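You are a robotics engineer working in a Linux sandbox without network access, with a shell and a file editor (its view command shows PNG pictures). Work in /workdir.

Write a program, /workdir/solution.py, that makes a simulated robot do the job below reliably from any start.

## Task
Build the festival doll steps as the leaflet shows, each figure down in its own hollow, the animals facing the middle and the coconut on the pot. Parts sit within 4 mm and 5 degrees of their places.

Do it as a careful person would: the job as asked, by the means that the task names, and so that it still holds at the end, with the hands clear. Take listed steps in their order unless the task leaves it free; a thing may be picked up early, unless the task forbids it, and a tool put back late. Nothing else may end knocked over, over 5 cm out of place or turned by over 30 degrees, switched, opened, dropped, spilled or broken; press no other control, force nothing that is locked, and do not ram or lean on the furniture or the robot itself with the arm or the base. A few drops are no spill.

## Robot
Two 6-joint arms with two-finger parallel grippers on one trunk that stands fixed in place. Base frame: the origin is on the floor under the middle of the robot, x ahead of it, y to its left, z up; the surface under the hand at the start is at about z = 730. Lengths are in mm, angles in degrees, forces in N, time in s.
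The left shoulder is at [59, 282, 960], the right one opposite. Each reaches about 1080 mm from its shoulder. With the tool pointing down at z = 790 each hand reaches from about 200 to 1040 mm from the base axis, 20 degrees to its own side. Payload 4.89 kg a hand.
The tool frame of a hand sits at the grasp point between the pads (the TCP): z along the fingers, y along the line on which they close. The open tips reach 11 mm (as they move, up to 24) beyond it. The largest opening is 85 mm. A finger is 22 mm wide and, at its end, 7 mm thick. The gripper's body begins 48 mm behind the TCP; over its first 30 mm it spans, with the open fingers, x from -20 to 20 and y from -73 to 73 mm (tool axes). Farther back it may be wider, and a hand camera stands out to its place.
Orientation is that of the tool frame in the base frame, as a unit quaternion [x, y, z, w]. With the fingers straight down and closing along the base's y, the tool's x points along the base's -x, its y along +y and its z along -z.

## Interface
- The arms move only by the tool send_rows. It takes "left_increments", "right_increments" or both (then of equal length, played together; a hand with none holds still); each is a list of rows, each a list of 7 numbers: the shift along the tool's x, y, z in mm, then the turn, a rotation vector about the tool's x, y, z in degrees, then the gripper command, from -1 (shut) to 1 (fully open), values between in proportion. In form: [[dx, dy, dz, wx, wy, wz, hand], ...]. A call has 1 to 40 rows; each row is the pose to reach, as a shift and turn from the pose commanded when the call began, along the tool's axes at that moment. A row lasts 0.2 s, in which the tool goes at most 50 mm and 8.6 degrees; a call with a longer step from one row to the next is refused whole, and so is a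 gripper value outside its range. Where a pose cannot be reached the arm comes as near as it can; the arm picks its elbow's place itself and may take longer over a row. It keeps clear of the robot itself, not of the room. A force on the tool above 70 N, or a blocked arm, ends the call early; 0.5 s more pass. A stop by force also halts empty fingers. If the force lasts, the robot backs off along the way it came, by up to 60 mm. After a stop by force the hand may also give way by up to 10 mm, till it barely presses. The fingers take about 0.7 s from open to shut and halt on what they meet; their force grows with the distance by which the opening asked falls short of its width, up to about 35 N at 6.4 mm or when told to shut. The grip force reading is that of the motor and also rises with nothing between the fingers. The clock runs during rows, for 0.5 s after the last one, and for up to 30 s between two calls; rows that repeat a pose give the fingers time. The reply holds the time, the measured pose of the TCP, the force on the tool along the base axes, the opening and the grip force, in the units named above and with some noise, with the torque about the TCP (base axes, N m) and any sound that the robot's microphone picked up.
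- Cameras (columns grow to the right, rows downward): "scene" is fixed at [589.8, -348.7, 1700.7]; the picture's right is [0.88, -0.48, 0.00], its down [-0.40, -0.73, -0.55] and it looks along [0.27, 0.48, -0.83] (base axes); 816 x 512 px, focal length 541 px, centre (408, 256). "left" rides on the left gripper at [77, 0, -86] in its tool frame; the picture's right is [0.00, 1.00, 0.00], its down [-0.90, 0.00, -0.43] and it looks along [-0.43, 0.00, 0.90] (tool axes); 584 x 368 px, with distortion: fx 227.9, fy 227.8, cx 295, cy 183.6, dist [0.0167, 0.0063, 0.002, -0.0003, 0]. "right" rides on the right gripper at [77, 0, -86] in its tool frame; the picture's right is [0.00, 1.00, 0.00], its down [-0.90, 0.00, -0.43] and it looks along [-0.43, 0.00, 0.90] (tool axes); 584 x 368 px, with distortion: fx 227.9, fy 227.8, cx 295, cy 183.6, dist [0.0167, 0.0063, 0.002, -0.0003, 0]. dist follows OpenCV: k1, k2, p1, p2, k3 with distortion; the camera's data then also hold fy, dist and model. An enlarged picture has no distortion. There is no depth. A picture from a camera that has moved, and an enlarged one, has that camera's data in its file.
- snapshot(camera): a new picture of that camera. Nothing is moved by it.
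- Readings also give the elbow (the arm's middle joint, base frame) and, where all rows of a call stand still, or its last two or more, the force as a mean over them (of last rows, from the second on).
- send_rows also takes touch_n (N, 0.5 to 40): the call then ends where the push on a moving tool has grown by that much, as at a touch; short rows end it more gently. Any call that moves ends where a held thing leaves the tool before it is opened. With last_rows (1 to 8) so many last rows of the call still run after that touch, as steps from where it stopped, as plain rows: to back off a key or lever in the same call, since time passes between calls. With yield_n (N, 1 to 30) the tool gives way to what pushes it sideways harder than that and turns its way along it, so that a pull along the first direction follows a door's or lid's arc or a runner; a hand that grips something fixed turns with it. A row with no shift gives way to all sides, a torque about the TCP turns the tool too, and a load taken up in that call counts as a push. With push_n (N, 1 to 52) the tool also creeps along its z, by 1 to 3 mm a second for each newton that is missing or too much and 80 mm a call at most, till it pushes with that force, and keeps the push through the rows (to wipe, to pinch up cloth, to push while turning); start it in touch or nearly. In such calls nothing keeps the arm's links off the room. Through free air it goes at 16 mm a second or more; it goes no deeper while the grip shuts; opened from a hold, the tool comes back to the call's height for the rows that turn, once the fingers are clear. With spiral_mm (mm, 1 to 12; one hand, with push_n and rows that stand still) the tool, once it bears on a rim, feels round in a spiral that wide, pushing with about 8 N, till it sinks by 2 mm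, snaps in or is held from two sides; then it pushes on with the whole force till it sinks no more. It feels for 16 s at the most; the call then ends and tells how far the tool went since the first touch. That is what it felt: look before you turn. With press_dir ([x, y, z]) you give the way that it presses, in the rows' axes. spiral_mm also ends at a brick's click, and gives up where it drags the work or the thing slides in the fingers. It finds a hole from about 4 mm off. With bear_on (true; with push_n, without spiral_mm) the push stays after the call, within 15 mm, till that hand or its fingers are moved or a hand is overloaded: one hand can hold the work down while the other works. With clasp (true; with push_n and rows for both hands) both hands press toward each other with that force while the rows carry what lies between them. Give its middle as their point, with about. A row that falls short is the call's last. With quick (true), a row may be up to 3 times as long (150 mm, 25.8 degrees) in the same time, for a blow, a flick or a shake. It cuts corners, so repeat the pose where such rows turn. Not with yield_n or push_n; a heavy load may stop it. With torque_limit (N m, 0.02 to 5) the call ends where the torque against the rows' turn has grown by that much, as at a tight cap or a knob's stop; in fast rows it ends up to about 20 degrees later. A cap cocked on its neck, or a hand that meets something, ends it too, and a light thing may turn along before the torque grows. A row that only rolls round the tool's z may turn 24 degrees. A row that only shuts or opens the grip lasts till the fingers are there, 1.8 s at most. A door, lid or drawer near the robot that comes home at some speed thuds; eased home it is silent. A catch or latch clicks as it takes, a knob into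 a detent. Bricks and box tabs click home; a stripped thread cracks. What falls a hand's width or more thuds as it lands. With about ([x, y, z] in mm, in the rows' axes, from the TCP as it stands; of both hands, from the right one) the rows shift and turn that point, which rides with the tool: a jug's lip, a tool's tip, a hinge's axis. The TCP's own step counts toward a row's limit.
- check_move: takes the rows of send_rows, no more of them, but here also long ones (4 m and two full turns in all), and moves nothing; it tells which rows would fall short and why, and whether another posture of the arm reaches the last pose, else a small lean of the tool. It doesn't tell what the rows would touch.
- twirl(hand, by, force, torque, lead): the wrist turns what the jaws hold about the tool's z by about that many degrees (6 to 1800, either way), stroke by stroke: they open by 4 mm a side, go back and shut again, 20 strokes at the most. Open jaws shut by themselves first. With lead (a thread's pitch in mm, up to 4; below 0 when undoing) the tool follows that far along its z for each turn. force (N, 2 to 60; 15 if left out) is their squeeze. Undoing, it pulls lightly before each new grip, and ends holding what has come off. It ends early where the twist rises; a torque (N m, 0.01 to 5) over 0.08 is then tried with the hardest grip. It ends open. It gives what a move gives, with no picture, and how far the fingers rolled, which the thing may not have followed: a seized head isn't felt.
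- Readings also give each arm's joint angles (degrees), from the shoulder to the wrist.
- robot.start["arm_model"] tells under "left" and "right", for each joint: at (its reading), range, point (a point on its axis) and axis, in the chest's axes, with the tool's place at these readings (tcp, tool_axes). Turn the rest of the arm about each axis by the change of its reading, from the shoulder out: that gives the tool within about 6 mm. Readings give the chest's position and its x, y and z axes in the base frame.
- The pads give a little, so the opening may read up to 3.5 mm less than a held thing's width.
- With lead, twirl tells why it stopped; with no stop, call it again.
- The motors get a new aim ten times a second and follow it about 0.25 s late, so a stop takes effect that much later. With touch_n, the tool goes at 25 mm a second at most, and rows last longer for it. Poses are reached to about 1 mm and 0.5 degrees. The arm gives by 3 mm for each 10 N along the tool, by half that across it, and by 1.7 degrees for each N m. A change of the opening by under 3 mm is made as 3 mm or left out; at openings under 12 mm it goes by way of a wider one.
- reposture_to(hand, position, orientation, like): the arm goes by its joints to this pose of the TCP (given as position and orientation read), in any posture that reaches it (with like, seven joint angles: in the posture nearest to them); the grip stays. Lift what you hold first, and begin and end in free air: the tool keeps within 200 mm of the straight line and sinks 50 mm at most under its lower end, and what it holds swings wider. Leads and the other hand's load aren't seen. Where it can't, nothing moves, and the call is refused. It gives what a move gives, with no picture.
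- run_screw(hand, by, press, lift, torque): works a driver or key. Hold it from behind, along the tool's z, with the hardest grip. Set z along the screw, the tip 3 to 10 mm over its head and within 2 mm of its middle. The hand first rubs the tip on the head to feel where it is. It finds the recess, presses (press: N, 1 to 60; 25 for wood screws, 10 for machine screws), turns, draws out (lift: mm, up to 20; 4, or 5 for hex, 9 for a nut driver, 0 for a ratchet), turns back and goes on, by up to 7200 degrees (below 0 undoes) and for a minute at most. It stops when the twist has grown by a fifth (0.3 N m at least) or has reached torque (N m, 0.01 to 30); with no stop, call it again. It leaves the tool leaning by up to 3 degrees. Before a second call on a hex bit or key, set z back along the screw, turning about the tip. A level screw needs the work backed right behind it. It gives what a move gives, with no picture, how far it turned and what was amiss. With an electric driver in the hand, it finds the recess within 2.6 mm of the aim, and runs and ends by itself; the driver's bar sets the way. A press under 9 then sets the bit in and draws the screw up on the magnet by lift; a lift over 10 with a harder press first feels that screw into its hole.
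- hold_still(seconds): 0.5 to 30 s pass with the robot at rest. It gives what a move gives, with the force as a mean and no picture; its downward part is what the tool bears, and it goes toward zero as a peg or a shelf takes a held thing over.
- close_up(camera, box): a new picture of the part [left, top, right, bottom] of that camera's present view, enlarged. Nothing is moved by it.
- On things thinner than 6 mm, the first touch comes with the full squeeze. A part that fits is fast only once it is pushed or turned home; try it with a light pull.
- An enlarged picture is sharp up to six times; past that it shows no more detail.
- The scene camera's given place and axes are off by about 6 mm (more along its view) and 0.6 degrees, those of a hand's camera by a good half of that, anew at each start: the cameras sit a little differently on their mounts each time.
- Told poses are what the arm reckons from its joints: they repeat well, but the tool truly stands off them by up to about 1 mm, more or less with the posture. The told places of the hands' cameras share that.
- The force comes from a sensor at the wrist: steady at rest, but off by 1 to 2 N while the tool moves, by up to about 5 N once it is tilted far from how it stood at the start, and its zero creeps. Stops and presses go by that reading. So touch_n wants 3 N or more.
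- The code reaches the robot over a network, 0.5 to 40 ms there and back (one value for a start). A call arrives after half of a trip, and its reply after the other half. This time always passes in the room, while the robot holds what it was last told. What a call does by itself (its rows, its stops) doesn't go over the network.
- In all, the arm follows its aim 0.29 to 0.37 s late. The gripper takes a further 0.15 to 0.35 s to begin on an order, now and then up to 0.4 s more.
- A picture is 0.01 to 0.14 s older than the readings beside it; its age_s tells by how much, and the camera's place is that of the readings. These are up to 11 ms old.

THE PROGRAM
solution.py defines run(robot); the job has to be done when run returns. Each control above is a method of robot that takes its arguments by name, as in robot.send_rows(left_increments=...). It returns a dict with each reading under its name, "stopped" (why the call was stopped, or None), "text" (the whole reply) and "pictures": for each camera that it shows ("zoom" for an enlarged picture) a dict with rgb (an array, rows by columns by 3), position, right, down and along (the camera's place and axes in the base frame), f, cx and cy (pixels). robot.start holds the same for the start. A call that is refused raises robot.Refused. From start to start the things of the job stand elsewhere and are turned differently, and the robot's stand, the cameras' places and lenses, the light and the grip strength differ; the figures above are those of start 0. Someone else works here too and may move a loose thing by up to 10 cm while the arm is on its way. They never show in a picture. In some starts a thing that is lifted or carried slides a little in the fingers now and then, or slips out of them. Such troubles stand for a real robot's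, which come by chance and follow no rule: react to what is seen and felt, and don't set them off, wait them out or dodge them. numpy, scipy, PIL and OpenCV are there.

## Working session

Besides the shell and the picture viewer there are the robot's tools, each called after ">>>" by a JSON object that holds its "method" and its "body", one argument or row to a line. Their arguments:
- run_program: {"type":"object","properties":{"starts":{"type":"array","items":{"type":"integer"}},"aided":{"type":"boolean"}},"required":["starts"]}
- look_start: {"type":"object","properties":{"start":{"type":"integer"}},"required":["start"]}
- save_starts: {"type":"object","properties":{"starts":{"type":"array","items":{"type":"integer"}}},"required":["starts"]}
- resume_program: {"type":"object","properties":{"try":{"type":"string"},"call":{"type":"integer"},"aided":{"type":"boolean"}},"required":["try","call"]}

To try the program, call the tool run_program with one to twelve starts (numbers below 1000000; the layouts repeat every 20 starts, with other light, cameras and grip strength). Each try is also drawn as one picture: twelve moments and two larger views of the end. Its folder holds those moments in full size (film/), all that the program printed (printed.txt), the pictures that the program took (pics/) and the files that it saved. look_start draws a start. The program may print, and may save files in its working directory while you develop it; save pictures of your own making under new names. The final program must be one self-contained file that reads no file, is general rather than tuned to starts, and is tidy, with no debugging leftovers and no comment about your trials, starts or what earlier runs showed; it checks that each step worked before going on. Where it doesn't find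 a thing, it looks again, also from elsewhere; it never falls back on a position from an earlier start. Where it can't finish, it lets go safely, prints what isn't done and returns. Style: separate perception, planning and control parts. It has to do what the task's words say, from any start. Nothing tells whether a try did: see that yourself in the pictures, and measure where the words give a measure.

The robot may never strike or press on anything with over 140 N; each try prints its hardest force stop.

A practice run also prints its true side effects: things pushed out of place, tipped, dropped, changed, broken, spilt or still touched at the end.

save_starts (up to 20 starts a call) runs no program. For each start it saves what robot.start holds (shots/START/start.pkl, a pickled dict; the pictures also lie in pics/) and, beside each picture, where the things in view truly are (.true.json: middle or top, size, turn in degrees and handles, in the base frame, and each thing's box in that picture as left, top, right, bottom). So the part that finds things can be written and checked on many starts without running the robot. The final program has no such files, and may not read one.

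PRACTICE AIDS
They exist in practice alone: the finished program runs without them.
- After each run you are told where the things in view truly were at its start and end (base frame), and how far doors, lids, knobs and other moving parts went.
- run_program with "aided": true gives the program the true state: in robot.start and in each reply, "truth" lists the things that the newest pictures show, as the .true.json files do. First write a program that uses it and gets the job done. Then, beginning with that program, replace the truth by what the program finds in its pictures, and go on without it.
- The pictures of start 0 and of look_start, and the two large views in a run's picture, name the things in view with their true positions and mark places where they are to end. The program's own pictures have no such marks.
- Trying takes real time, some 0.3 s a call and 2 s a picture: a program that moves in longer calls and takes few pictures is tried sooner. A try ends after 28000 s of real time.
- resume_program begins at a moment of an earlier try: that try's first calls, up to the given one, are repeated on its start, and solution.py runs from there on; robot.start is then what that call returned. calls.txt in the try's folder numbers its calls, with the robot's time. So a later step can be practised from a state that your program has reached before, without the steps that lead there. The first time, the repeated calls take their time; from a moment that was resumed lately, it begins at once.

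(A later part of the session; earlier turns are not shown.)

```bash
cd /workdir; cat src/f_planning.py src/g_control.py
```

```text
# =============================================================================
# Planning
# =============================================================================

RELEASE_GAP = 5.0
LIFT = 22.0
TRAVEL_ROOM = 18.0
DETOUR = 25.0
HAND_OVERS = np.array([shift(*point) @ turn(Z, yaw) @ turn(X, tilt) @ turn(Y, pitch)
                       for point in ((760, -60, 900), (720, 0, 950), (760, 0, 1010), (700, 100, 1040))
                       for yaw in range(0, 360, 30) for tilt in range(0, 360, 45) for pitch in (0, 45, -45, 90, -90)])


@dataclass(eq=False)
class Grasp:
    """The tool's pose in the frame of a thing, the width there, how far back the fingers are clear of it,
    and how much wider they may open."""
    pose: np.ndarray
    width: float
    back: float
    cost: float
    play: float


@functools.cache
def grasps_of(kind):
    found = []
    for pinch in kind.pinches:
        fingers = gripper_points(round(pinch.width + 3))
        for tilt, roll, depth, yaw in itertools.product(pinch.tilts, (0, 180), pinch.depths, pinch.turns):
            pose = shift(*pinch.point) @ pinch.lie @ aimed(yaw, tilt, roll) @ shift(0, 0, depth - fingertip(pinch.width))
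            if tilt == 0 and roll or not pinch.in_recess and kind.shape.gap(carry(pose, fingers)).min() < 0:
                continue
            local = carry(inverse(pose), kind.shape.edge_points)
            back = np.clip(fingertip(pinch.width) - local[np.abs(local[:, 0]) < 16, 2].min() + 14, 36, 70)
            cost = pinch.cost + (tilt / pinch.tilting) ** 2 + roll / 360 + pinch.depths.index(depth)
            found.append(Grasp(pose, pinch.width, back, cost, pinch.play))
    return found


def aimed(azimuth, tilt, roll):
    """The tool pointing down, tilted toward the azimuth and rolled."""
    return turn(Z, azimuth) @ turn(Y, -tilt) @ TOOL_DOWN @ turn(Z, roll)


def looking_at(target, distance, azimuth, tilt, roll):
    """The tool's pose at which its camera has the target just clear of the fingers."""
    return shift(*target) @ aimed(azimuth, tilt, roll) @ shift(*-carry(CAMERA_ON_TOOL, distance * unit((0, -0.1, 1))))


def hover_shift(kind, base_pose):
    """From a thing's seat to where it waits for a look."""
    return (kind.entry + 12) * Z + (11 * base_pose[:3, 1] if kind is SIDE else -9 * base_pose[:3, 0])


class Room:
    """Obstacles, and how near an arm comes to them."""

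    def __init__(self, parts):
        self.parts = parts
        corners = [carry(pose, solids.corners) for solids, pose in parts]
        self.bounds = [(c.min(0), c.max(0)) for c in corners]

    def gaps(self, points, limit):
        gaps = np.full(len(points), limit, np.float32)
        low, high = points.min(0) - limit, points.max(0) + limit
        x, y, z = np.ascontiguousarray(points.T)
        for (solids, pose), (a, b) in zip(self.parts, self.bounds):
            if (a < high).all() and (b > low).all():
                near = np.flatnonzero((z < b[2] + limit) & (y > a[1] - limit) & (y < b[1] + limit) & (x > a[0] - limit) & (x < b[0] + limit))
                for some in np.split(near, np.arange(20000, len(near), 20000)) if len(near) else ():
                    gaps[some] = np.minimum(gaps[some], solids.gap(carry(inverse(pose), points[some])))
        return gaps

    def clearance(self, arm, joints, points, limit):
        """For each row of joint angles, the least gap to the links and to the given points of the tool frame."""
        tools = arm.tool(joints).astype(np.float32)
        swept = np.asarray(points, np.float32) @ tools[:, :3, :3].transpose(0, 2, 1) + tools[:, None, :3, 3]
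        centres, radii = arm.balls(joints)
        links = self.gaps(centres.reshape(-1, 3), limit + radii.max()).reshape(len(tools), -1) - radii
        return np.minimum(self.gaps(swept.reshape(-1, 3), limit).reshape(len(tools), -1).min(1), links.min(1))

    def blocks_sight(self, eyes, target):
        blocked = np.zeros(len(eyes), bool)
        for solids, pose in self.parts:
            blocked |= solids.hides(carry(inverse(pose), eyes), carry(inverse(pose), target))
        return blocked


def cheaper(*options):
    return min(options, key=lambda option: option[0])


def body_of(hand, joints=None):
    """An arm with its hand, as obstacles."""
    joints = hand.joints if joints is None else joints
    return [(hand.arm.solids(joints), np.eye(4)), (gripper(round(max(hand.width, hand.opening))), hand.arm.tool(joints)[0])]


def load_points(kind, grasp):
    return carry(inverse(grasp.pose), np.vstack([kind.shape.edge_points[::4], kind.shape.face_points[::6]]))


class Planner:
    """Chooses hands, grasps, places to look from and ways through the room."""

    def __init__(self, hands, world):
        self.hands, self.world = hands, world
        self.failures = collections.Counter()

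    def other(self, hand):
        return next(other for other in self.hands.values() if other is not hand)

    def swept_points(self, hand):
        widths = {round(hand.width)} | (set() if hand.load else {round(hand.opening)})
        points = [gripper_points(width)[::2] for width in widths]
        return np.vstack(points + ([load_points(hand.load.kind, hand.grasp)] if hand.load else []))

    def route(self, hand, target, widening):
        """Joint angles of the corners of a free way to the target pose, or None.
        The gap asked for grows by `widening` for each mm away from the ends."""
        arm, points = hand.arm, self.swept_points(hand)
        room = Room(self.world.obstacles([hand.load]) + body_of(self.other(hand)))
        (start, goal), reachable = arm.solve([hand.pose, target])
        room_at = room.clearance(arm, [start, goal], points, TRAVEL_ROOM)
        if not reachable[1] or room_at[1] < -1:
            return None

        def is_free(a, b):
            joints = np.linspace(a, b, int(np.abs(b - a) @ (1.3, 1.3, 0.9, 0.45, 0.35, 0.2)) + 2)
            tools = arm.tool(joints)
            needed = np.full(len(joints), TRAVEL_ROOM - 0.5)
            for end, gap in zip((hand.pose, target), room_at):
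                needed = np.minimum(needed, min(gap - 0.1 / widening, 6) + widening * np.linalg.norm(tools[:, :3, 3] - end[:3, 3], axis=1))
            return all((room.clearance(arm, joints[k::4], points, TRAVEL_ROOM) >= needed[k::4]).all() for k in range(min(4, len(joints))))

        def exits(joints, pose):
            raised = [joints + angle * np.array([0, -1, 0, -1, 0, 0]) for angle in (3, 6, 10, 15)]
            straight = [arm.solve(way) for d in (40, 90) for way in (shift(0, 0, d) @ pose, pose @ shift(0, 0, -d))]
            ways = [[joints]] + [[joints, via] for via in raised] + [[joints, via[0]] for via, ok in straight if ok[0]]
            ways = [way for way in ways if is_free(way[0], way[-1])]
            higher = [way + [way[-1] + angle * np.array([0, -1, 0.4, -0.6, 0, 0])] for way in ways[1:] for angle in (8, 16)]
            return ways + higher

        if is_free(start, goal):
            return [start, goal]
        ways = [out + back[::-1] for out, back in itertools.product(exits(start, hand.pose), exits(goal, target))]
        ways.sort(key=lambda way: np.sum(np.max(np.abs(np.diff(way, axis=0)) * (3, 3, 2, 1, 1, 1), axis=1)) + 10 * len(way))
        checked = {}
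        for way in ways:
            if all(checked[key] if (key := (*a, *b)) in checked else checked.setdefault(key, is_free(a, b)) for a, b in zip(way, way[1:])):
                return way
        return None

    def viewpoint(self, hand, target, wishes):
        """The first of the wished (distance, azimuth, tilt, roll) from which the hand can look at the target."""
        room = Room(self.world.obstacles([hand.load]) + (body_of(self.other(hand)) if self.other(hand).load else []))
        for wish in wishes:
            pose = looking_at(target, *wish)
            joints, reachable = hand.arm.solve(pose)
            if reachable[0] and joints[0, 2] > 18 and room.clearance(hand.arm, joints, gripper_points(85), 20)[0] > 15:
                return pose
        return None

    def is_clear(self, hand, pose, thing, width):
        """Whether the hand can take this pose at this opening and meet nothing but the thing."""
        joints, reachable = hand.arm.solve(pose)
        return reachable[0] and Room(self.world.obstacles([thing])).clearance(hand.arm, joints, gripper_points(round(width)), 2)[0] > -1

    def station_costs(self, arm, kind, poses, grasps, rise, room):
        """The cost of taking or leaving a thing at each of the poses (rows) by each of the grasps (columns)."""
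        tools = (np.array(poses)[:, None] @ np.array([grasp.pose for grasp in grasps])).reshape(-1, 4, 4)
        widths, backs = np.tile([(round(grasp.width + RELEASE_GAP), grasp.back) for grasp in grasps], (len(poses), 1)).T
        _, first, copies = np.unique(np.c_[(tools.reshape(-1, 16) * 20 + 0.013).round(), widths], axis=0, return_index=True, return_inverse=True)
        tools, widths, backs = tools[first], widths[first], backs[first]
        stops = np.tile(tools, (4, 1, 1, 1))
        stops[1, :, :3, 3] += rise
        stops[2:, :, :3, 3] -= np.multiply.outer((0.4, 1.0), backs[:, None] * tools[:, :3, 2])
        joints, reachable = arm.solve(stops)
        strain = arm.strain(joints).reshape(4, -1).max(0)
        joints = joints.reshape(4, -1, 6)
        alive = reachable.reshape(4, -1).all(0) & (np.ptp(joints, axis=0).max(1) < 40)
        gaps = np.full(len(tools), 8.0)
        for (stop, stride), width in itertools.product([(joints[0], 12)] + [(stop, 1) for stop in joints], np.unique(widths)):
            some = np.flatnonzero(alive & (widths == width))
            if len(some):
                gaps[some] = np.minimum(gaps[some], room.clearance(arm, stop[some], gripper_points(int(width))[::stride], 8))
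                alive &= gaps > 1.2
        costs = np.where(alive, strain + ((8 - gaps) / 2.5) ** 2, np.inf)
        if np.ptp(np.array(poses)[:, :3, 3], axis=0).max() < 1:
            eyes = (stops[1] @ CAMERA_ON_TOOL)[alive, :3, 3]
            costs[alive] += 4 * room.blocks_sight(eyes, carry(poses[0], kind.shape.middle) + rise)
        return costs[copies.ravel()].reshape(len(poses), -1)

    def seat_costs(self, hand, place, grasps, without):
        rise = hover_shift(place.kind, self.world.base.pose)
        return self.station_costs(hand.arm, place.kind, self.world.seats(place), grasps, rise, Room(self.world.obstacles(without)))

    def own_costs(self, hand, thing, grasps):
        return np.array([grasp.cost + 10 * self.failures[hand, thing, grasp] for grasp in grasps])

    def take_costs(self, hand, thing, grasps):
        room = Room(self.world.obstacles([thing]))
        return self.station_costs(hand.arm, thing.kind, [thing.pose], grasps, LIFT * Z, room)[0] + self.own_costs(hand, thing, grasps)

    def turning_costs(self, place, thing):
        """For each seat, a cost of turning the thing round to it."""
        return np.array([apart(seat, thing.pose)[1] / (200 if thing.kind.is_figure else 40) for seat in self.world.seats(place)])

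    def picks(self, things, limit=np.inf):
        """The ways to take one of the things, as (cost, hand, thing, grasp), the cheapest first."""
        options = []
        for hand, thing in itertools.product(self.hands.values(), things):
            grasps = [grasp for grasp in grasps_of(thing.kind) if grasp.cost < limit]
            options += [(cost, hand, thing, grasp) for grasp, cost in zip(grasps, self.take_costs(hand, thing, grasps)) if np.isfinite(cost)]
        return sorted(options, key=lambda option: option[0])

    def choose_pick(self, place, things):
        """The hand, thing and grasp that lead to the place best: straight, by a hand-over or by setting it down."""
        best = np.inf, None
        for limit, enough in ((5, 10), (np.inf, DETOUR)):
            options = self.picks(things, limit)
            for (hand, thing), group in itertools.groupby(sorted(options, key=lambda o: (o[1].name, id(o[2]))), lambda o: o[1:3]):
                costs, _, _, grasps = zip(*group)
                costs = (self.seat_costs(hand, place, grasps, [thing]).T + self.turning_costs(place, thing)).min(1) + costs
                best = cheaper(best, (costs.min() + 1.5 * (hand.name == "right"), (hand, thing, grasps[costs.argmin()])))
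            if best[0] < enough:
                return best[1]
        onward = functools.cache(lambda thing: self.onward_costs(place, thing))
        for cost, hand, thing, grasp in options[:3] + options[3::len(options) // 12 + 1]:
            if cost + 10 < best[0]:
                best = cheaper(best, (cost + 10 + self.choose_regrasp(hand, thing, grasp, onward(thing))[0], (hand, thing, grasp)))
                if best[0] < cost + 10 + DETOUR:
                    break
        return best[1]

    def choose_clearing(self, things):
        """The hand, thing and grasp by which one of the things can be set aside, or None."""
        for thing in things:
            for _, hand, _, grasp in self.picks([thing])[:30:6]:
                if np.isfinite(self.choose_spot(hand, thing, grasp)[0]):
                    return hand, thing, grasp
        return None

    def choose_seat(self, hand, place):
        """The cost of the seat that the hand reaches best with the thing as it holds it, and that seat."""
        costs = self.seat_costs(hand, place, [hand.grasp], [hand.load])[:, 0]
        best = np.argmin(costs + self.turning_costs(place, hand.load))
        return costs[best], self.world.seats(place)[best]

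    def onward_costs(self, place, thing):
        """For each hand and grasp, the cost of going on to the place; a figure may do so by yet another grasp."""
        grasps = grasps_of(place.kind)
        detours = np.array([DETOUR + 2 * grasp.cost if thing.kind.is_figure else np.inf for grasp in grasps])
        return {hand: np.minimum(self.seat_costs(hand, place, grasps, [thing]).min(0), detours + 5 * (hand.name == "right"))
                + self.own_costs(hand, thing, grasps) for hand in self.hands.values()}

    def choose_regrasp(self, hand, thing, grasp, onward):
        """The cost of the best change of grasp, the thing's pose for it and, for a hand-over, the other hand's grasp."""
        best = np.inf, None, None
        if thing.kind.is_figure or thing.kind is TREAD:
            best = *self.choose_spot(hand, thing, grasp, onward), None
        if not thing.kind.is_figure and best[0] > DETOUR:
            best = cheaper(best, self.choose_hand_over(hand, thing, grasp, onward[self.other(hand)]))
        if not thing.kind.is_figure and best[0] == np.inf:
            costs = self.own_costs(self.other(hand), thing, grasps_of(thing.kind))
            best = self.choose_hand_over(hand, thing, grasp, costs + DETOUR, onward[hand])
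        return best

    def choose_spot(self, hand, thing, grasp, onward=None):
        """The cost and the pose of the best free spot on a tray for setting the thing down and going on from there."""
        room, kind, grasps = Room(self.world.obstacles([thing])), thing.kind, grasps_of(thing.kind)
        trays = self.world.all(BOARD_TRAY, FIGURE_TRAY)
        crowd = Room(self.world.parts([thing] + trays) + self.world.fixtures[1:])
        rests = [min((rest @ spin for spin in kind.spins), key=lambda pose: (pose @ grasp.pose)[2, 2]) for rest in kind.rests]
        rests = [rest for rest in rests if (rest @ grasp.pose)[2, 2] < -0.3]
        spots = [carry(tray.pose, grid(tray.kind.shape.high * Z, 120 * X, 105 * Y, 30)) for tray in trays]
        spots = [some[np.argsort(np.abs(some[:, 1] - 200) / 30 + np.abs(some[:, 0] - 730) / 10 - crowd.gaps(some + 5 * Z, 80))[:20:4]] for some in spots]
        best = np.inf, None
        for rank, (spot, rest) in enumerate(itertools.product(np.stack(spots, axis=1).reshape(-1, 3), rests)):
            poses = [shift(*spot) @ turn(Z, yaw) @ shift(*-carry(rest, kind.shape.middle) * (1, 1, 0)) @ rest for yaw in range(0, 360, 30)]
            poses = [pose for pose in poses if crowd.gaps(carry(pose, kind.shape.face_points[::4]), 20).min() > 12]
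            if not poses:
                continue
            costs = self.station_costs(hand.arm, kind, poses, [grasp], LIFT * Z, room)[:, 0] / 2 + 3 * (lean(rest) > 1)
            if onward and np.isfinite(costs).any():
                tools = rest @ np.array([grasp.pose for grasp in grasps])
                usable = (tools[:, 2, 2] < -0.5) & (np.abs(tools[:, 2, 1]) < 0.3)
                costs += np.min([(self.station_costs(taker.arm, kind, poses, [grasps[k] for k in good], LIFT * Z, room) / 2 + after[good]).min(1)
                                 for taker, after in onward.items() for good in [np.argsort(after + 999 * ~usable)[:16]]], axis=0)
            best = cheaper(best, (costs.min(), poses[costs.argmin()]))
            if best[0] < 8 + 4 * rank / len(rests):
                break
        return best

    def choose_hand_over(self, giver, thing, grasp, onward, returned=None):
        """The cost of the best hand-over, the thing's pose in the air for it, and the other hand's grasp.
        Where the giver's own onward costs are given, the thing has to be handed back."""
        taker, grasps = self.other(giver), grasps_of(thing.kind)
        room = Room(self.world.obstacles([thing]))
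        held_by = gripper(round(grasp.width + 2 * RELEASE_GAP))
        points = np.vstack([gripper_points(round(grasp.width)), load_points(thing.kind, grasp)])
        poses = HAND_OVERS @ shift(*-thing.kind.shape.middle)
        giving, reachable = giver.arm.solve(poses @ grasp.pose)
        poses, giving = poses[reachable], giving[reachable]
        ease = giver.arm.strain(giving) + poses[:, 2, 3] / 100 - 2 * poses[:, 2, 2] + (poses @ grasp.pose)[:, 2, 2]
        for k in np.argsort(onward)[:400]:
            second = grasps[k]
            fingers = gripper_points(round(second.width + 2 * RELEASE_GAP))
            if onward[k] == np.inf or not len(poses):
                break
            if held_by.gap(carry(inverse(grasp.pose) @ second.pose, fingers)).min() < 15 or \
                    returned is not None and self.choose_hand_over(taker, thing, second, returned)[0] == np.inf:
                continue
            taking, reachable = taker.arm.solve(poses @ second.pose)
            before, ready = taker.arm.solve(poses @ second.pose @ shift(0, 0, -second.back))
            costs = np.where(reachable & ready & (np.abs(taking - before).max(1) < 30), ease + taker.arm.strain(taking), np.inf)
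            for j in [j for j in np.argsort(costs)[:10] if costs[j] < 20]:
                giving_room, taking_room = (Room(room.parts + body_of(*other)[:1]) for other in ((taker, taking[j]), (giver, giving[j])))
                if giving_room.clearance(giver.arm, giving[j], points, 25)[0] > 20 and \
                        taking_room.clearance(taker.arm, [taking[j], before[j]], fingers, 30).min() > 25:
                    return onward[k], poses[j], second
        return np.inf, None, None

    def opening_for(self, hand, thing, grasp):
        """As wide an opening for taking the thing as its neighbours allow."""
        room = Room(self.world.obstacles([thing]))
        joints = hand.arm.solve(thing.pose @ grasp.pose)[0]
        gaps = {extra: room.clearance(hand.arm, joints, gripper_points(round(grasp.width + extra)), 8)[0] for extra in (16, 12, 8)}
        extra = max(gaps, key=lambda extra: min(gaps[extra] + 0.01 * extra, extra / 2))
        return min(grasp.width + min(extra, grasp.play), FULL_OPENING)

    def base_shift(self):
        """The pull on the base, often none, that lets the arch be fetched past the sides and put on them."""
        world, grasps = self.world, grasps_of(ARCH)
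        base, arch = world.base, world.all(ARCH)[0]
        left, right, behind = (world.seat(place) for place in world.places[:3])
        options = []
        for distance in (0, 15, 25, 35, 44):
            pull = shift(*-distance * base.pose[:3, 0])
            if distance and Room(world.parts(world.stand)).gaps(carry(pull @ base.pose, BASE.shape.edge_points), 10).min() < 4:
                break
            room = Room(world.obstacles([base, arch] + world.all(SIDE)) + [(SIDE.shape, pull @ left), (SIDE.shape, pull @ right)])
            cost = sum(min(99, *(self.station_costs(hand.arm, ARCH, [pose], grasps, rise, room).min() for hand in self.hands.values()))
                       for pose, rise in ((arch.pose, LIFT * Z), (pull @ behind, hover_shift(ARCH, base.pose))))
            options.append((cost + (distance > 0) * 2 + distance / 30, distance))
        return -min(options)[1] * base.pose[:3, 0]


# =============================================================================
# Control
# =============================================================================

class Trouble(Exception):
    """A step did not go as planned."""


class Lost(Trouble):
    """A thing is not where it was thought to be."""

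    def __init__(self, thing, why):
        super().__init__(f"the {thing.kind.name} {why}")
        self.thing = thing


class Hand:
    """Moves one arm and its gripper, and knows what they hold."""

    def __init__(self, robot, name):
        self.robot, self.name, self.arm = robot, name, Arm(name)
        self.opening = FULL_OPENING
        self.load = self.grasp = None
        self.read(robot.start)
        self.aim = self.pose

    @property
    def pads(self):
        return self.pose @ shift(0, 0, 12)

    def read(self, reply):
        self.pose = frame(Rotation.from_quat(reply[f"{self.name}_orientation"]).as_matrix(), reply[f"{self.name}_position"])
        self.joints = np.delete(reply[f"{self.name}_joint angles"], 2)
        self.width = reply[f"{self.name}_width"]
        if self.load:
            self.load.pose = self.pose @ inverse(self.grasp.pose)

    def send(self, poses, rest=2, **guards):
        """Goes through the poses and rests for so many rows; tells whether nothing stopped it."""
        grip = float(np.clip(2 * self.opening / FULL_OPENING - 1, -1, 1))
        rows = [[*map(float, untwist(inverse(self.aim) @ pose)), grip] for pose in list(poses) + list(poses[-1:]) * rest]
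        reply = self.robot.send_rows(**{f"{self.name}_increments": rows}, **guards)
        self.read(reply)
        arrived = not reply["stopped"] and apart(self.pose, poses[-1])[0] < 5
        if arrived:
            self.aim = between(poses[-1], self.pose, 0.35 if rest else 0)
        else:
            way = [between(a, b, share) for a, b in zip([self.aim] + poses, poses) for share in np.linspace(0, 1, 12)]
            nearest = min(way, key=lambda pose: sum(apart(pose, self.pose)))
            self.aim = nearest if max(apart(nearest, self.pose)) < 2 else self.pose
        if self.load and self.width < self.grasp.width - 4:
            self.check_grip()
        return arrived

    def check_grip(self):
        """Lets the fingers settle, and makes sure that something is still between them."""
        self.read(self.robot.hold_still(seconds=0.8))
        self.grasp.width = self.width
        if self.width < 3:
            thing, self.load = self.load, None
            raise Lost(thing, "slipped out of the fingers")

    def travel(self, corners):
        """Follows straight lines in the joint angles, slowly near their ends."""
        poses = []
        for a, b in zip(corners, corners[1:]):
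            fine = self.arm.tool(np.linspace(a, b, 40))
            lengths = [max(distance / 45, angle / 7.7) for distance, angle in map(apart, fine, fine[1:])]
            done = np.r_[0, np.cumsum(lengths)]
            count = int(np.ceil(done[-1] + 1.4))
            speeds = np.minimum(1, 0.45 * (1 + np.minimum(np.arange(count), np.arange(count)[::-1])))
            shares = np.interp(np.cumsum(speeds) / speeds.sum() * done[-1], done, np.linspace(0, 1, 40))
            poses += list(self.arm.tool(a + shares[:, None] * (b - a)))
        while poses:
            count = next((k for k, pose in enumerate(poses[:37]) if apart(self.aim, pose)[1] > 165), min(37, len(poses)))
            some, poses = poses[:count], poses[count:]
            if not self.send(some, 0 if poses else 2):
                raise Trouble(f"the {self.name} arm was held up on its way")

    def slide(self, *legs, rest=0, **guards):
        """Goes straight to the pose of each leg, by steps of at most its length; tells whether it got there."""
        poses = [self.aim]
        for target, step in legs:
            distance, angle = apart(poses[-1], target)
            count = int(np.clip(np.ceil(max(distance / step, angle / 4)), 1, 24))
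            poses += [between(poses[-1], target, (k + 1) / count) for k in range(count)]
        return self.send(poses[1:], rest, **guards)

    def set_opening(self, opening):
        self.opening = opening
        self.send([self.aim], 0)

    def close_on(self, thing, grasp):
        """Shuts the fingers; tells whether they hold something of the right width."""
        self.set_opening(0)
        if not -4.5 < self.width - grasp.width < 2.5:
            return False
        self.load, self.grasp = thing, replace(grasp, width=self.width)
        self.regard(thing.pose)
        return True

    def regard(self, pose):
        """Takes the held thing to be at this pose."""
        self.load.pose, self.grasp.pose = pose, inverse(pose) @ self.pose

    def let_go(self, gap=RELEASE_GAP):
        """Opens a little and draws the fingers back."""
        self.load = None
        self.set_opening(np.clip(self.width + min(gap + 0.5, self.grasp.play + 0.6), 14, FULL_OPENING))
        self.slide((self.aim @ shift(0, 0, -16), 8), (self.aim @ shift(0, 0, -self.grasp.back), 16), rest=1)
```

```bash
cd /workdir; cat src/h_job.py; cat dev/hook.py dev/dl.py dev/st.py dev/mk.sh dev/ed.py
```

```text
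# =============================================================================
# The job
# =============================================================================

PARKED = {"left": shift(480, 520, 1030) @ TOOL_DOWN, "right": shift(480, -440, 1030) @ TOOL_DOWN}
WORK_AREA = {"left": np.array([830.0, 520.0, TABLE_Z]), "right": np.array([830.0, -80.0, TABLE_Z])}
STATIONS = ((0, 5), (50, 15), (-50, 20), (10, 30, 180))


class Builder:
    def __init__(self, robot):
        self.world = World()
        self.hands = {name: Hand(robot, name) for name in ("left", "right")}
        self.eyes = Perception(robot, self.hands, self.world)
        self.planner = Planner(self.hands, self.world)
        self.base_is_near = False

    # ---- getting about -------------------------------------------------------

    def make_room(self, hand):
        """Parks the other hand if it is free; tells whether it moved."""
        other = self.planner.other(hand)
        if other.load or apart(other.pose, PARKED[other.name])[0] < 10:
            return False
        route = self.planner.route(other, PARKED[other.name], 0.08) or self.planner.route(other, PARKED[other.name], 0.035)
        if route:
            other.travel(route)
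        return bool(route)

    def go(self, hand, target):
        """Moves a hand through free air, parking the other one if it is in the way."""
        if max(apart(hand.pose, target)) < 1:
            return
        route = self.planner.route(hand, target, 0.08)
        if route is None and self.make_room(hand):
            route = self.planner.route(hand, target, 0.08)
        route = route or self.planner.route(hand, target, 0.035)
        if route is None:
            raise Trouble(f"the {hand.name} arm has no free way")
        hand.travel(route)

    def face(self, hand, target, distance, azimuth, tilt, roll=0):
        """Brings a hand's camera to look at the target, as nearly as it can from this side of its shoulder."""
        toward = target - hand.arm.shoulder
        azimuth += np.degrees(np.arctan2(toward[1], toward[0]))
        wishes = [(distance + farther, azimuth + aside, tilt + more, roll)
                  for aside in (0, -20, 20) for farther in (0, 50, 100) for more in (0, 8, 16, 28)]
        pose = self.planner.viewpoint(hand, target, wishes)
        if pose is None:
            return False
        hand.opening = FULL_OPENING
        try:
            self.go(hand, pose)
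        except Trouble:
            return False
        return True

    # ---- learning where things are -------------------------------------------

    def circle(self, hand, area, distance, tiles, least):
        """Looks at an area from one side after another, and yields the newest pictures."""
        views = []
        for station in STATIONS:
            if self.face(hand, area[0], distance, *station):
                views.append(self.eyes.look_over(hand.name, area, tiles))
                if len(views) >= least:
                    yield sum(views[-2:], [])

    def find(self, kinds, hand, area, distance, tiles=1, least=1):
        """Finds all things of these kinds that stand in an area."""
        for views in self.circle(hand, area, distance, tiles, least):
            self.eyes.discover(kinds, views, area)
            if not self.world.missing(kinds):
                return
        raise Trouble("not found: " + ", ".join(kind.name for kind in self.world.missing(kinds)))

    def calibrate(self, hand):
        base = self.world.base
        for stations in (((300, 0, 18, -110), (290, 0, 32, -15), (300, 25, 25, 70), (300, 0, 25, 150)),
                         ((330, 20, 25, 120), (330, -20, 25, 40), (330, 0, 35, -50), (330, 0, 20, -130))):
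            views = [self.eyes.look(hand.name, base.corners(15)) for station in stations if self.face(hand, base.middle, *station)]
            if len(views) > 2 and self.eyes.calibrate(hand.name, views):
                return
        raise Trouble(f"the {hand.name} camera could not be calibrated")

    def survey(self):
        world, (left, right) = self.world, self.hands.values()
        self.find([BASE], left, (WORK_AREA["left"] - 270 * Y, 150 * X, 200 * Y), 430)
        self.eyes.discover([LEAFLET], [self.eyes.look("scene")], (WORK_AREA["left"] + 300 * X, 130 * X, 250 * Y))
        for hand, kind in ((left, BOARD_TRAY), (right, FIGURE_TRAY)):
            self.calibrate(hand)
            self.find([kind], hand, (WORK_AREA[hand.name], 200 * X, 200 * Y), 450)
            tray = world.all(kind)[0]
            top = np.r_[tray.middle[:2], TRAY_Z], 175 * tray.pose[:3, 0], 160 * tray.pose[:3, 1]
            self.find(KEPT_ON[kind], hand, top, 340, 1 if hand is left else 2, 2)
        world.fixtures += [(blocks_shape(8), board.pose @ turn(Z, board.kind.blocks)) for board in world.all(SIDE, APRON, ARCH)]
        world.unexplored = []

    def search(self, stray):
        """Searches where a lost thing was last, then farther around, and notes what else was disturbed there."""
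        world, last = self.world, np.r_[stray.middle[:2], TRAY_Z]
        hands = [hand for hand in self.hands.values() if not hand.load]
        for middle, reach, distance in [(last, 125, 270), (last, 260, 400)] + [(middle, 280, 420) for middle in WORK_AREA.values()]:
            area = middle, reach * X, reach * Y
            hand = min(hands, key=lambda hand: np.linalg.norm(hand.arm.shoulder - middle))
            self.make_room(hand)
            for views in self.circle(hand, area, distance + stray.kind.shape.radius, 2 if stray.kind.is_figure else 1, 2):
                if stray is world.base:
                    self.eyes.locate_stand(views, area)
                    self.base_is_near = False
                for thing in self.eyes.gone(views, last, 110):
                    world.forget(thing)
                self.eyes.discover(PARTS, views, area, fallen=True)
                if stray not in world.strays:
                    return
        world.strays.remove(stray)
        raise Trouble(f"the {stray.kind.name} could not be found again")

    def inspect(self):
        """Looks the stand over, and frees the places of figures that no longer sit right."""
        world, hand = self.world, self.hands["left"]
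        self.make_room(hand)
        if not self.face(hand, world.base.middle + 90 * Z, 300, 0, 20):
            return
        for place in world.places:
            if place.thing and place.kind.is_figure:
                if not self.eyes.locate_placed(place, [self.eyes.look(hand.name, place.thing.corners(25))]):
                    world.forget(place.thing)
                elif not world.fits(place, place.thing, 1.5):
                    place.thing = None

    # ---- taking and leaving --------------------------------------------------

    def reach_for(self, hand, thing, grasp):
        """Looks at a thing from just behind the grasp, moves in and shuts the fingers on it."""
        self.planner.failures[hand, thing, grasp] += 1
        hand.opening = self.planner.opening_for(hand, thing, grasp)
        back, giver = shift(0, 0, -grasp.back), self.planner.other(hand)
        self.go(hand, thing.pose @ grasp.pose @ back)
        if abs(hand.width - hand.opening) > 3:
            hand.set_opening(hand.opening)
        if not self.eyes.locate(thing, [self.eyes.look(hand.name, thing.corners(14))]):
            if giver.load is not thing:
                raise Lost(thing, "is not where it was")
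            giver.check_grip()
            raise Trouble(f"the {thing.kind.name} does not show in the other hand")
        for neighbour in self.eyes.gone([self.eyes.look(hand.name)], thing.middle, 120):
            raise Lost(neighbour, "is not where it was")
        target = thing.pose @ grasp.pose
        if not self.planner.is_clear(hand, target, thing, hand.opening):
            raise Trouble(f"the {thing.kind.name} cannot be taken as planned")
        hand.slide((target @ shift(0, 0, 4 - grasp.back), 5), (target @ shift(0, 0, -8), 5), (target, 3), touch_n=6)
        if apart(hand.pose, target)[0] > 2.5 or not hand.close_on(thing, grasp):
            hand.set_opening(min(grasp.width + grasp.play, FULL_OPENING))
            hand.slide((hand.aim @ back, 12))
            raise Trouble(f"the {thing.kind.name} was not gripped")
        self.planner.failures[hand, thing, grasp] -= 1

    def pick(self, hand, thing, grasp):
        self.reach_for(hand, thing, grasp)
        hand.slide((shift(0, 0, LIFT) @ hand.aim, 8))

    def bring(self, hand, pose):
        """Carries the held thing to a pose in the air, and looks how it sits in the fingers."""
        self.go(hand, pose @ hand.grasp.pose)
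        if not self.eyes.locate_held(hand, [self.eyes.look(hand.name, hand.load.corners(14))]):
            hand.check_grip()

    def hand_over(self, giver, pose, grasp):
        self.bring(giver, pose)
        self.reach_for(self.planner.other(giver), giver.load, grasp)
        giver.let_go(2 * RELEASE_GAP)

    def set_down(self, hand, pose):
        self.bring(hand, shift(0, 0, LIFT) @ pose)
        hand.slide((shift(0, 0, 8) @ pose @ hand.grasp.pose, 5), (shift(0, 0, -8) @ pose @ hand.grasp.pose, 2), touch_n=3)
        hand.let_go()

    def set_aside(self, hand):
        cost, pose = self.planner.choose_spot(hand, hand.load, hand.grasp)
        if not np.isfinite(cost):
            raise Trouble(f"there is no room to set the {hand.load.kind.name} down")
        self.set_down(hand, pose)

    def draw_base_near(self):
        """Slides the base toward the robot if the arch could not be put on it otherwise."""
        world, hand, grasps = self.world, self.hands["left"], grasps_of(BASE)
        pull = self.planner.base_shift()
        if pull.any():
            self.reach_for(hand, world.base, grasps[np.argmin(self.planner.take_costs(hand, world.base, grasps))])
            hand.slide((shift(*pull) @ hand.aim, 5))
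            hand.let_go()
            for place in world.places:
                if place.thing:
                    place.thing.pose = world.seat(place)
        self.base_is_near = True

    # ---- building ------------------------------------------------------------

    def measure(self, hand, place, watched):
        """Looks at the held thing and at its place, with the other hand's camera too if it is watching.
        Tells whether the pictures agree with what was expected."""
        thing, expected = hand.load, hand.load.pose
        seat = Thing(thing.kind, self.world.nearest_seat(place, thing.pose))
        points = np.vstack([thing.corners(8), seat.corners(30)])
        cameras = [hand.name] + [self.planner.other(hand).name] * watched
        held, borne = self.eyes.measure(hand, place, [self.eyes.look(camera, points) for camera in cameras])
        if not held:
            hand.check_grip()
        if watched and not borne:
            raise Lost(self.world.bearer(place), "is not where it was")
        return held and borne and apart(expected, thing.pose)[0] < 2.5

    def watch(self, hand, place):
        """Brings the other hand's camera to look at a place from the side."""
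        target, distance = (self.world.seat(place)[:3, 3] + 20 * Z, 340) if place.kind.is_figure else (self.world.base.middle + 70 * Z, 440)
        return self.face(self.planner.other(hand), target, distance, 5, 35)

    def put(self, hand, place, seat):
        """Lowers the held thing into its place and checks that it sits there."""
        thing, kind = hand.load, place.kind
        hover = shift(*hover_shift(kind, self.world.base.pose))
        self.go(hand, hover @ seat @ hand.grasp.pose)
        watched = False
        for attempt in range(4):
            if watched or attempt or not kind.is_figure or not self.measure(hand, place, False):
                watched = watched or self.watch(hand, place)
                self.measure(hand, place, watched)
            seated = self.world.nearest_seat(place, thing.pose) @ hand.grasp.pose
            if not self.planner.is_clear(hand, seated, thing, hand.width + RELEASE_GAP):
                raise Trouble(f"the {kind.name} has slid too far in the fingers")
            above, rim, below = (shift(0, 0, height) @ seated for height in (kind.entry + 7, kind.entry + 2, -6))
            hand.slide((above, 5), (rim, 2), (below, 2), touch_n=4 if kind.is_figure else 9)
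            if hand.pose[2, 3] - seated[2, 3] < 1.8 + 0.5 * attempt:
                break
            hand.slide((above, 8), (hover @ seated, 8), rest=2)
        else:
            hand.grasp.cost = np.inf
            raise Trouble(f"the {kind.name} does not go into its place")
        hand.let_go()
        place.thing = thing
        if not self.eyes.locate_placed(place, [self.eyes.look(hand.name, thing.corners(25))]):
            raise Lost(thing, "did not stay in its place")
        if not self.world.fits(place, thing):
            place.thing = None
            raise Trouble(f"the {kind.name} does not sit right")

    def fetch(self, place):
        """Picks up a thing for the place, or else one that is in the way."""
        world, planner = self.world, self.planner
        in_the_way = world.crowding(place.kind, world.seat(place), 8)
        things = [thing for thing in in_the_way if thing.kind is place.kind] or world.loose(place.kind)
        choice = planner.choose_pick(place, things) if set(in_the_way) <= set(things) else planner.choose_clearing(in_the_way)
        if choice is None:
            near = [other for pose in [thing.pose for thing in things] + [world.seat(place)] for other in world.crowding(place.kind, pose, 70)]
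            choice = planner.choose_clearing([other for other in dict.fromkeys(near) if other.kind is not place.kind])
        if choice is None:
            raise Trouble(f"no {place.kind.name} can be taken")
        self.pick(*choice)

    def deliver(self, hand, place):
        """Brings the held thing to its place, or first changes the grasp on it."""
        cost, seat = self.planner.choose_seat(hand, place)
        if cost > DETOUR or hand.grasp.cost == np.inf:
            onward, pose, grasp = self.planner.choose_regrasp(hand, hand.load, hand.grasp, self.planner.onward_costs(place, hand.load))
            if onward < cost + hand.grasp.cost:
                return self.hand_over(hand, pose, grasp) if grasp else self.set_down(hand, pose)
        if not np.isfinite(cost):
            raise Trouble(f"the {place.kind.name} cannot be brought to its place")
        return self.put(hand, place, seat)

    def advance(self, place):
        """Takes the next step toward filling a place."""
        hand = next((hand for hand in self.hands.values() if hand.load), None)
        if self.world.strays:
            self.search(self.world.strays[0])
        elif hand and hand.load.kind is place.kind:
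            self.deliver(hand, place)
        elif hand:
            self.set_aside(hand)
        elif not self.base_is_near and self.world.loose(ARCH):
            self.draw_base_near()
        else:
< truncated lines 286-289 >
...   """The first empty place that is still worth trying; only figures may be passed over."""
        for place in self.world.places:
            if not place.thing and self.world.bearer(place) and steps[place] < 20:
                return place
            if not place.thing and not place.kind.is_figure:
                return None
        return None

    def build(self):
        self.survey()
        steps = collections.Counter()
        for _ in range(3):
            while place := self.next_place(steps):
                steps[place] += 1
                try:
                    self.advance(place)
                except Trouble as trouble:
                    print(f"{place.name}: {trouble}")
                    if isinstance(trouble, Lost):
                        self.world.forget(trouble.thing)
            if any(hand.load for hand in self.hands.values()):
                return
            self.inspect()
            if not self.next_place(steps):
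                return

    def withdraw(self):
        """Leaves the hands empty and clear of the work."""
        for hand in self.hands.values():
            with contextlib.suppress(Trouble):
                if hand.load:
                    self.set_aside(hand)
            with contextlib.suppress(Trouble):
                if hand.load:
                    hand.slide((shift(0, 0, TABLE_Z - hand.pose[2, 3]) @ hand.aim, 5), touch_n=4)
                    hand.let_go()
            with contextlib.suppress(Trouble):
                self.go(hand, PARKED[hand.name])


def run(robot):
    builder = Builder(robot)
    for phase in (builder.build, builder.withdraw):
        try:
            phase()
        except (Trouble, robot.Refused) as trouble:
            print(f"Stopped: {trouble}")
    missing = [place.name for place in builder.world.places if not place.thing]
    print("Not done: " + ", ".join(missing) if missing else "The doll steps are built.")


# ---------------- DEV HOOK ----------------
import time as _t, pickle as _pk, os as _os, traceback as _tb
_os.makedirs('ov', exist_ok=True)
_S = dict(t=0.0, n=0, calls=0, pend=[], truth=[], b=None, depth=0)
_LOG = open('log.txt', 'w')
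def _log(*a):
    _LOG.write(f"{_S['t']:6.1f} c{_S['calls']:<4d}" + ' ' * _S['depth'] + ' '.join(str(x) for x in a) + '\n'); _LOG.flush()
def _p(T): return '(%.1f %.1f %.1f y%.1f l%.1f)' % (*T[:3, 3], heading(T), lean(T))
def _d(a, b): return '[' + ' '.join('%.1f' % v for v in np.r_[b[:3, 3] - a[:3, 3], untwist(b @ inverse(a))[3:]]) + ']'
def _flush():
    for n, v in _S['pend']:
        im = np.clip(v.rgb[..., ::-1] * (230 / np.percentile(v.rgb.max(2), 97)), 0, 255).astype('u1').copy()
        items = _S['b'].world.parts()
        for k, (s, T) in enumerate(items):
            u = v.project(carry(T, s.corners))
            if (u.max(0) < 0).any() or (u.min(0) > v.size).any(): continue
            i, _ = s.seen_edges(carry(inverse(T), v.eye)); P = carry(T, s.edge_points[i])
            P = P[v.shows(P, items[:k] + items[k + 1:])]
            for u in v.project(P): cv2.circle(im, tuple(int(x) for x in (u * 16)), 18, (255, 0, 255), -1, cv2.LINE_AA, 4)
        cv2.putText(im, f'{n} {v.camera} {v.tag}', (3, 14), 0, 0.5, (0, 255, 255), 1, cv2.LINE_AA)
        cv2.imwrite(f'ov/{n:03d}.jpg', im)
    _S['pend'] = []
class _R:
    def __init__(s, r): s.r, s.start, s.Refused = r, r.start, r.Refused
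    def __getattr__(s, name):
        def call(**kw):
            if name != 'close_up' and not _S.get('keep'): _flush()
            _S['calls'] += 1
            try: r = getattr(s.r, name)(**kw)
            except s.Refused as e: _log('REFUSED', name, e); raise
            _S['t'] = r.get('time', _S['t']); _S['truth'] = r.get('truth') or _S['truth']
            if r.get('stopped') and 'as much as was asked' not in r['stopped']: _log('STOPPED', r['stopped'])
            for line in r['text'].split('\n'):
                if any(w in line.lower() for w in ('sound', 'thud', 'click', 'heard')): _log('TEXT', line[:200])
            if 'left_contact_force' in r: _S['last'] = r
            return r
        return call
def _state():
    b = _S['b']; W = b.world
    return dict(things=[(t.kind.name, t.pose.copy()) for t in W.things], places=[W.things.index(p.thing) if p.thing in W.things else None for p in W.places],
                corr=dict(b.eyes.corrections), gains=dict(b.eyes.gains), blocks=[p for _, p in W.fixtures[1:]], calls=_S['calls'],
                hands={n: (h.pose, h.joints, h.width, h.opening, W.things.index(h.load) if h.load else None, h.grasp and (h.grasp.pose, h.grasp.width, h.grasp.back, h.grasp.cost, h.grasp.play)) for n, h in b.hands.items()})
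def _wrap(cls, name, before=None, after=None, nest=False):
    f = getattr(cls, name, None)
    if f is None: return
    def g(*a, **k):
        x = before(*a, **k) if before else None
        _S['depth'] += nest
        try: r = f(*a, **k)
        except Trouble as e:
            if nest and not hasattr(e, 'logged'): e.logged = 1; _log('TROUBLE', name, e)
            raise
        finally: _S['depth'] -= nest
        if after: after(r, x, *a, **k)
        return r
    setattr(cls, name, g)
def _look(v, x, s, camera, *a, **k):
    _S['n'] += 1; v.tag = _S.get('tag', ''); _S['pend'].append((_S['n'], v)); _log('look', _S['n'], camera, 'f%.0f' % v.focal)
    _pk.dump(dict(rgb=v.rgb.astype('u1'), told=v.told, f=v.focal, c=v.centre, camera=camera, state=_state()), open(f"ov/{_S['n']:03d}.pkl", 'wb'))
def _true(t):
    m = t.middle; c = [x for x in _S['truth'] if t.kind.name in x['name'] and np.linalg.norm(np.array(x['centre']) - m) < 25]
    return 'true' + str((np.array(c[0]['centre']) - m).round(1)) + 'y%s' % c[0].get('yaw') if c else ''
def _fill(s, place):
    if _S.get('tag') == place.name: return
    _S['tag'] = place.name; _log('==== FILL', place.name, 'cpu%.0f' % _t.process_time()); _pk.dump(_state(), open(f"ov/state_{_S['calls']:04d}.pkl", 'wb'))
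def _tool(T): z = T[:3, 2]; return '(%.0f %.0f %.0f t%.0f a%.0f)' % (*T[:3, 3], np.degrees(np.arccos(min(1, -z[2]))), np.degrees(np.arctan2(z[1], z[0])))
_wrap(Perception, 'look', after=_look)
_wrap(Perception, 'match', after=lambda r, x, s, kind, *a, **k: _S.update(m0=_S.get('m'), m=r and round(r, 2)))
_wrap(Perception, 'refit', after=lambda r, x, *a, **k: _S.update(m=round(r[0], 2)))
_wrap(Perception, 'locate_held', lambda s, h, v: h.load.pose, lambda r, x, s, h, v: _log('inhand', r, _S.get('m'), _d(x, h.load.pose)))
_wrap(Hand, 'check_grip', lambda h: _log('check_grip w%.1f/%.1f' % (h.width, h.grasp.width)))
_wrap(Perception, 'calibrate', after=lambda r, x, s, c, v: _log('calib', c, r, untwist(s.corrections[c]).round(2), s.gains[c].round(2), _p(s.world.base.pose)))
def _disc(r, x, s, kinds, v, *a, **k):
    for t in s.world.things[x:]: _log('discover', t.kind.name, _p(t.pose), '%.2f' % (s.match(t, v) or 0), _true(t))
    if s.world.missing(kinds): _log('MISSING', [k.name for k in s.world.missing(kinds)])
_wrap(Perception, 'discover', lambda s, *a, **k: len(s.world.things), _disc)
_wrap(Perception, 'locate', lambda s, t, *a, **k: t.pose, lambda r, x, s, t, *a, **k: _log('locate', t.kind.name, r, _S.get('m'), _d(x, t.pose), _p(t.pose), _true(t)))
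_wrap(Perception, 'measure', lambda s, h, p, *a, **k: (h.load.pose, s.world.seat(p)), lambda r, x, s, h, p, *a, **k: _log('measure', [int(v) for v in r], _S.get('m0'), _S.get('m'), 'held', _d(x[0], h.load.pose), 'seat', _d(x[1], s.world.seat(p)), 'off', _d(s.world.nearest_seat(p, h.load.pose), h.load.pose)))
_wrap(Perception, 'locate_placed', lambda s, p, *a, **k: (p.thing, s.world.seat(p)), lambda r, x, s, p, *a, **k: _log('seated', p.name, r, _S.get('m'), 'seat', _d(x[1], s.world.seat(p)), 'off', _d(s.world.nearest_seat(p, x[0].pose), x[0].pose), _true(x[0])))
_wrap(Hand, 'close_on', after=lambda r, x, h, t, g: _log('close', r, 'w%.1f/%.1f' % (h.width, g.width), _S['last'][h.name + '_contact_force']))
_wrap(Hand, 'travel', after=lambda r, x, h, c: _log('travel', h.name, len(c), _tool(h.pose), 'e%.0f' % h.joints[2], 'err%.1f' % apart(h.arm.tool(c[-1])[0], h.pose)[0]))
_wrap(Hand, 'slide', after=lambda r, x, h, *a, **k: _log('slide', h.name, r, k or '', 'err', _d(a[-1][0], h.pose), 'F', _S['last'][h.name + '_contact_force'], 'w%.1f' % h.width))
_wrap(Builder, 'advance', _fill, nest=True)
_wrap(Builder, 'reach_for', lambda s, h, t, g: _log('reach', h.name, t.kind.name, _tool(t.pose @ g.pose), 'w', g.width, 'g%.1f' % g.cost), nest=True)
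for _n in ('put', 'hand_over', 'set_down', 'search', 'draw_base_near', 'survey', 'inspect', 'set_aside', 'withdraw'):
    _wrap(Builder, _n, (lambda n: lambda *a, **k: _log(n))(_n), nest=True)
_init = Builder.__init__
def _binit(s, r): _init(s, r); _S['b'] = s
Builder.__init__ = _binit
_run = run
def run(robot):
    w0 = _t.time()
    try: _run(_R(robot))
    except Exception: _log(_tb.format_exc()); print(_tb.format_exc()[-600:])
    _flush(); _pk.dump(_state(), open('ov/state_end.pkl', 'wb'))
    print('sim %.0f cpu %.0f wall %.0f calls %d pics %d MB %d' % (_S['t'], _t.process_time(), _t.time() - w0, _S['calls'], _S['n'], __import__('resource').getrusage(0).ru_maxrss // 1000))
def _gone(r, x, s, views, middle, reach):
    L = [(t, s.match(t, views) and colour_support(*t.part, views, s.world.parts([t]))) for t in s.world.all(*PARTS) if np.linalg.norm(t.middle - middle) < reach + t.kind.shape.radius]
    _log('gone', [t.kind.name for t in r], ' '.join('%s%s' % (t.kind.name[:3], m and round(m, 2)) for t, m in L if m is not None and m < 0.55))
_wrap(Perception, 'gone', after=_gone)
import glob,pickle,time,sys,os
for f in sorted(glob.glob('src/*.py')):
    if f[4]<=os.environ.get('UPTO','z'): exec(compile(open(f).read(),f,'exec'))
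sys.path.insert(0,'dev'); from mont import mont
np.set_printoptions(suppress=True,linewidth=200,precision=2)
STARTS=[0,1,3,5,8,10,15,18]
def data(s): return pickle.load(open(sorted(glob.glob(f'runs/0[01][09]_start{s}/data.pkl'))[-1],'rb'))
def camof(k): return 'scene' if k.startswith('scene') else 'right' if k in('wideR','figs','figs0','figs1','figsB') or k.startswith('cr') else 'left'
def mkview(D,k,C=None):
    p=D[k]; c=camof(k); parts=[]
    for h,q in zip(('left','right'),p['q']):
        A=Arm(h); parts.append((gripper(85,h!=c),A.tool(q)[0]))
        if h!=c: parts.append((A.solids(q),np.eye(4)))
    return View(c,p,(C or {}).get(c,np.eye(4)),parts)
def draw(v,items,z=1,others=()):
    im=cv2.resize(np.clip(v.rgb[...,::-1]*(230/np.percentile(v.rgb.max(2),97)),0,255).astype('u1'),None,fx=z,fy=z,interpolation=cv2.INTER_CUBIC)
    for k,(s,T) in enumerate(items):
        i,_=s.seen_edges(carry(inverse(T),v.eye)); P=carry(T,s.edge_points[i]); P=P[v.shows(P,[x for j,x in enumerate(items) if j!=k]+list(others))]
        for u in (v.project(P)+.5)*z: im[int(u[1]),int(u[0])]=(255,0,255); im[int(u[1]),int(u[0])-1]=(255,255,255)
    return im
SH={}
def shp(n):
    if n not in SH: SH[n]=tray_shape(270) if n=='trayL' else tray_shape(300) if n=='trayR' else globals()[n+'_shape']()
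    return SH[n]
def layout(tr):
    g=lambda n:sorted([x for x in tr if n in x['name']],key=lambda x:x['centre'][0])
    P=lambda t,z,d=90:shift(*t['centre'][:2],z)@turn(Z,t['yaw']+d)
    L=[('base',P(g('base')[0],730))]+[('tread',P(t,738)) for t in g('tread')]+[('side',P(t,738,0)) for t in g('side')]+[('apron',P(g('apron')[0],738)),('arch',P(g('arch')[0],738))]
    t=g('tread'); a=np.array(t[2]['centre'])-t[0]['centre']; F=shift(*t[2]['centre'][:2],730)@turn(Z,t[2]['yaw']+90); L.append(('trayL',F@shift(-11.5,-2,0)))
    A=L[7][1]; L.append(('trayR',A@shift(-140.5,0,-8)))
    for x,row in((-265,'elephant drum lamp pot coconut'),(-180,'parrot - cow lamp elephant'),(-90.5,'basket tower parrot cow -')):
        for y,n in zip((120,60,0,-60,-120),row.split()):
            if n!='-': L.append((n,A@shift(x,y,0)@turn(Z,180 if n=='elephant' else 30 if n=='basket' else 0)))
    return L
KN={k.name:k for k in globals().values() if isinstance(k,Kind)} if False else {k.name:k for k in list(globals().values()) if type(k).__name__=='Kind'}
class FR:
    class Refused(Exception): pass
    def __init__(s): s.start=pickle.load(open('shots/0/start.pkl','rb'))
def restore(st):
    b=Builder(FR()); W=b.world; W.unexplored=[]
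    W.things=[Thing(KN[n],T.copy()) for n,T in st['things']]
    for p,i in zip(W.places,st['places']): p.thing=None if i is None else W.things[i]
    W.fixtures+= [(blocks_shape(8),T) for T in st['blocks']]; b.eyes.corrections=dict(st['corr']); b.eyes.gains.update(st.get('gains',{}))
    for n,(T,q,w,o,l,g) in st['hands'].items():
        h=b.hands[n]; h.pose=h.aim=T; h.joints=q; h.width=w; h.opening=o; h.load=None if l is None else W.things[l]; h.grasp=g and Grasp(*(tuple(g)+(16,))[:5])
    return b
def rv(run,n,corr=None,gains=None):
    d=pickle.load(open(f'{run}/ov/{n:03d}.pkl','rb')); st=d['state']; c=d['camera']; T=d['told']
    parts=[(gripper(round(h[2])+1,k!=c),h[0]) for k,h in st['hands'].items()]+[(Arm(k).solids(h[1]),np.eye(4)) for k,h in st['hands'].items() if k!=c]
    v=View(c,dict(rgb=d['rgb'],right=T[:3,0],down=T[:3,1],along=T[:3,2],position=T[:3,3],f=d['f'],cx=d['c'][0]+.5,cy=d['c'][1]+.5),(corr or st['corr'])[c],(gains or st.get('gains') or {}).get(c,np.ones(3)),parts); v.state=st
    return v
def looks(run): return [(int(l.split()[3]),l.split()[4]) for l in open(run+'/log.txt') if ' look ' in l]
def endstate(run): return pickle.load(open(run+'/ov/state_end.pkl','rb'))
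import sys,glob,re
for r in sorted(glob.glob(f'runs/{sys.argv[1]}*'),key=lambda r:(r[:8],int(r.split('start')[1].split('_')[0]))):
    out=[]; place=''; n=0
    try: L=open(r+'/log.txt').read().split('\n')
    except Exception: continue
    for l in L:
        if 'FILL' in l: place=l.split('FILL ')[1].rsplit(' ',1)[0].replace('left ','L').replace('right ','R').replace(' ','_'); n=0
        if ' measure ' in l:
            h=[float(x) for x in re.search(r'held \[(.*?)\]',l)[1].split()]; d=sum(x*x for x in h[:3])**.5; a=sum(x*x for x in h[3:])**.5; n+=1
            if d>3 or a>3.5 or n>1: out.append(f'{place}:m{n}({d:.0f}mm {a:.0f}d)')
        if 'TROUBLE' in l: out.append(f'{place}:{l.split()[1]}:!'+l.split('TROUBLE ')[1].split(' ',1)[1].replace('the ','').replace(' ','_')[:34])
        if 'set_down' in l and 'TROUBLE' not in l: out.append(place+':SD')
        if 'hand_over' in l and 'TROUBLE' not in l: out.append(place+':HO')
        if 'STOPPED' in l and 'left the tool' not in l: out.append(place+':STOP '+l.split('STOPPED')[1][:60])
        if 'TEXT' in l: out.append('['+l.split('TEXT')[1].strip()[:30]+']')
        if 'MISSING' in l: out.append(l.split()[1]+':'+l.split('MISSING ')[1].replace("'",''))
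    print(r[5:],'@'+place,' '.join(out))
#!/bin/sh
cd /workdir; cat src/*.py > solution.py; [ "$1" = final ] || cat dev/hook.py >> solution.py; python3 -c "exec(open('solution.py').read())"
def sub(f,a,b):
    import glob
    f=glob.glob(f'src/{f}*')[0]; s=open(f).read(); assert s.count(a)==1,(f,a,s.count(a)); open(f,'w').write(s.replace(a,b))
```

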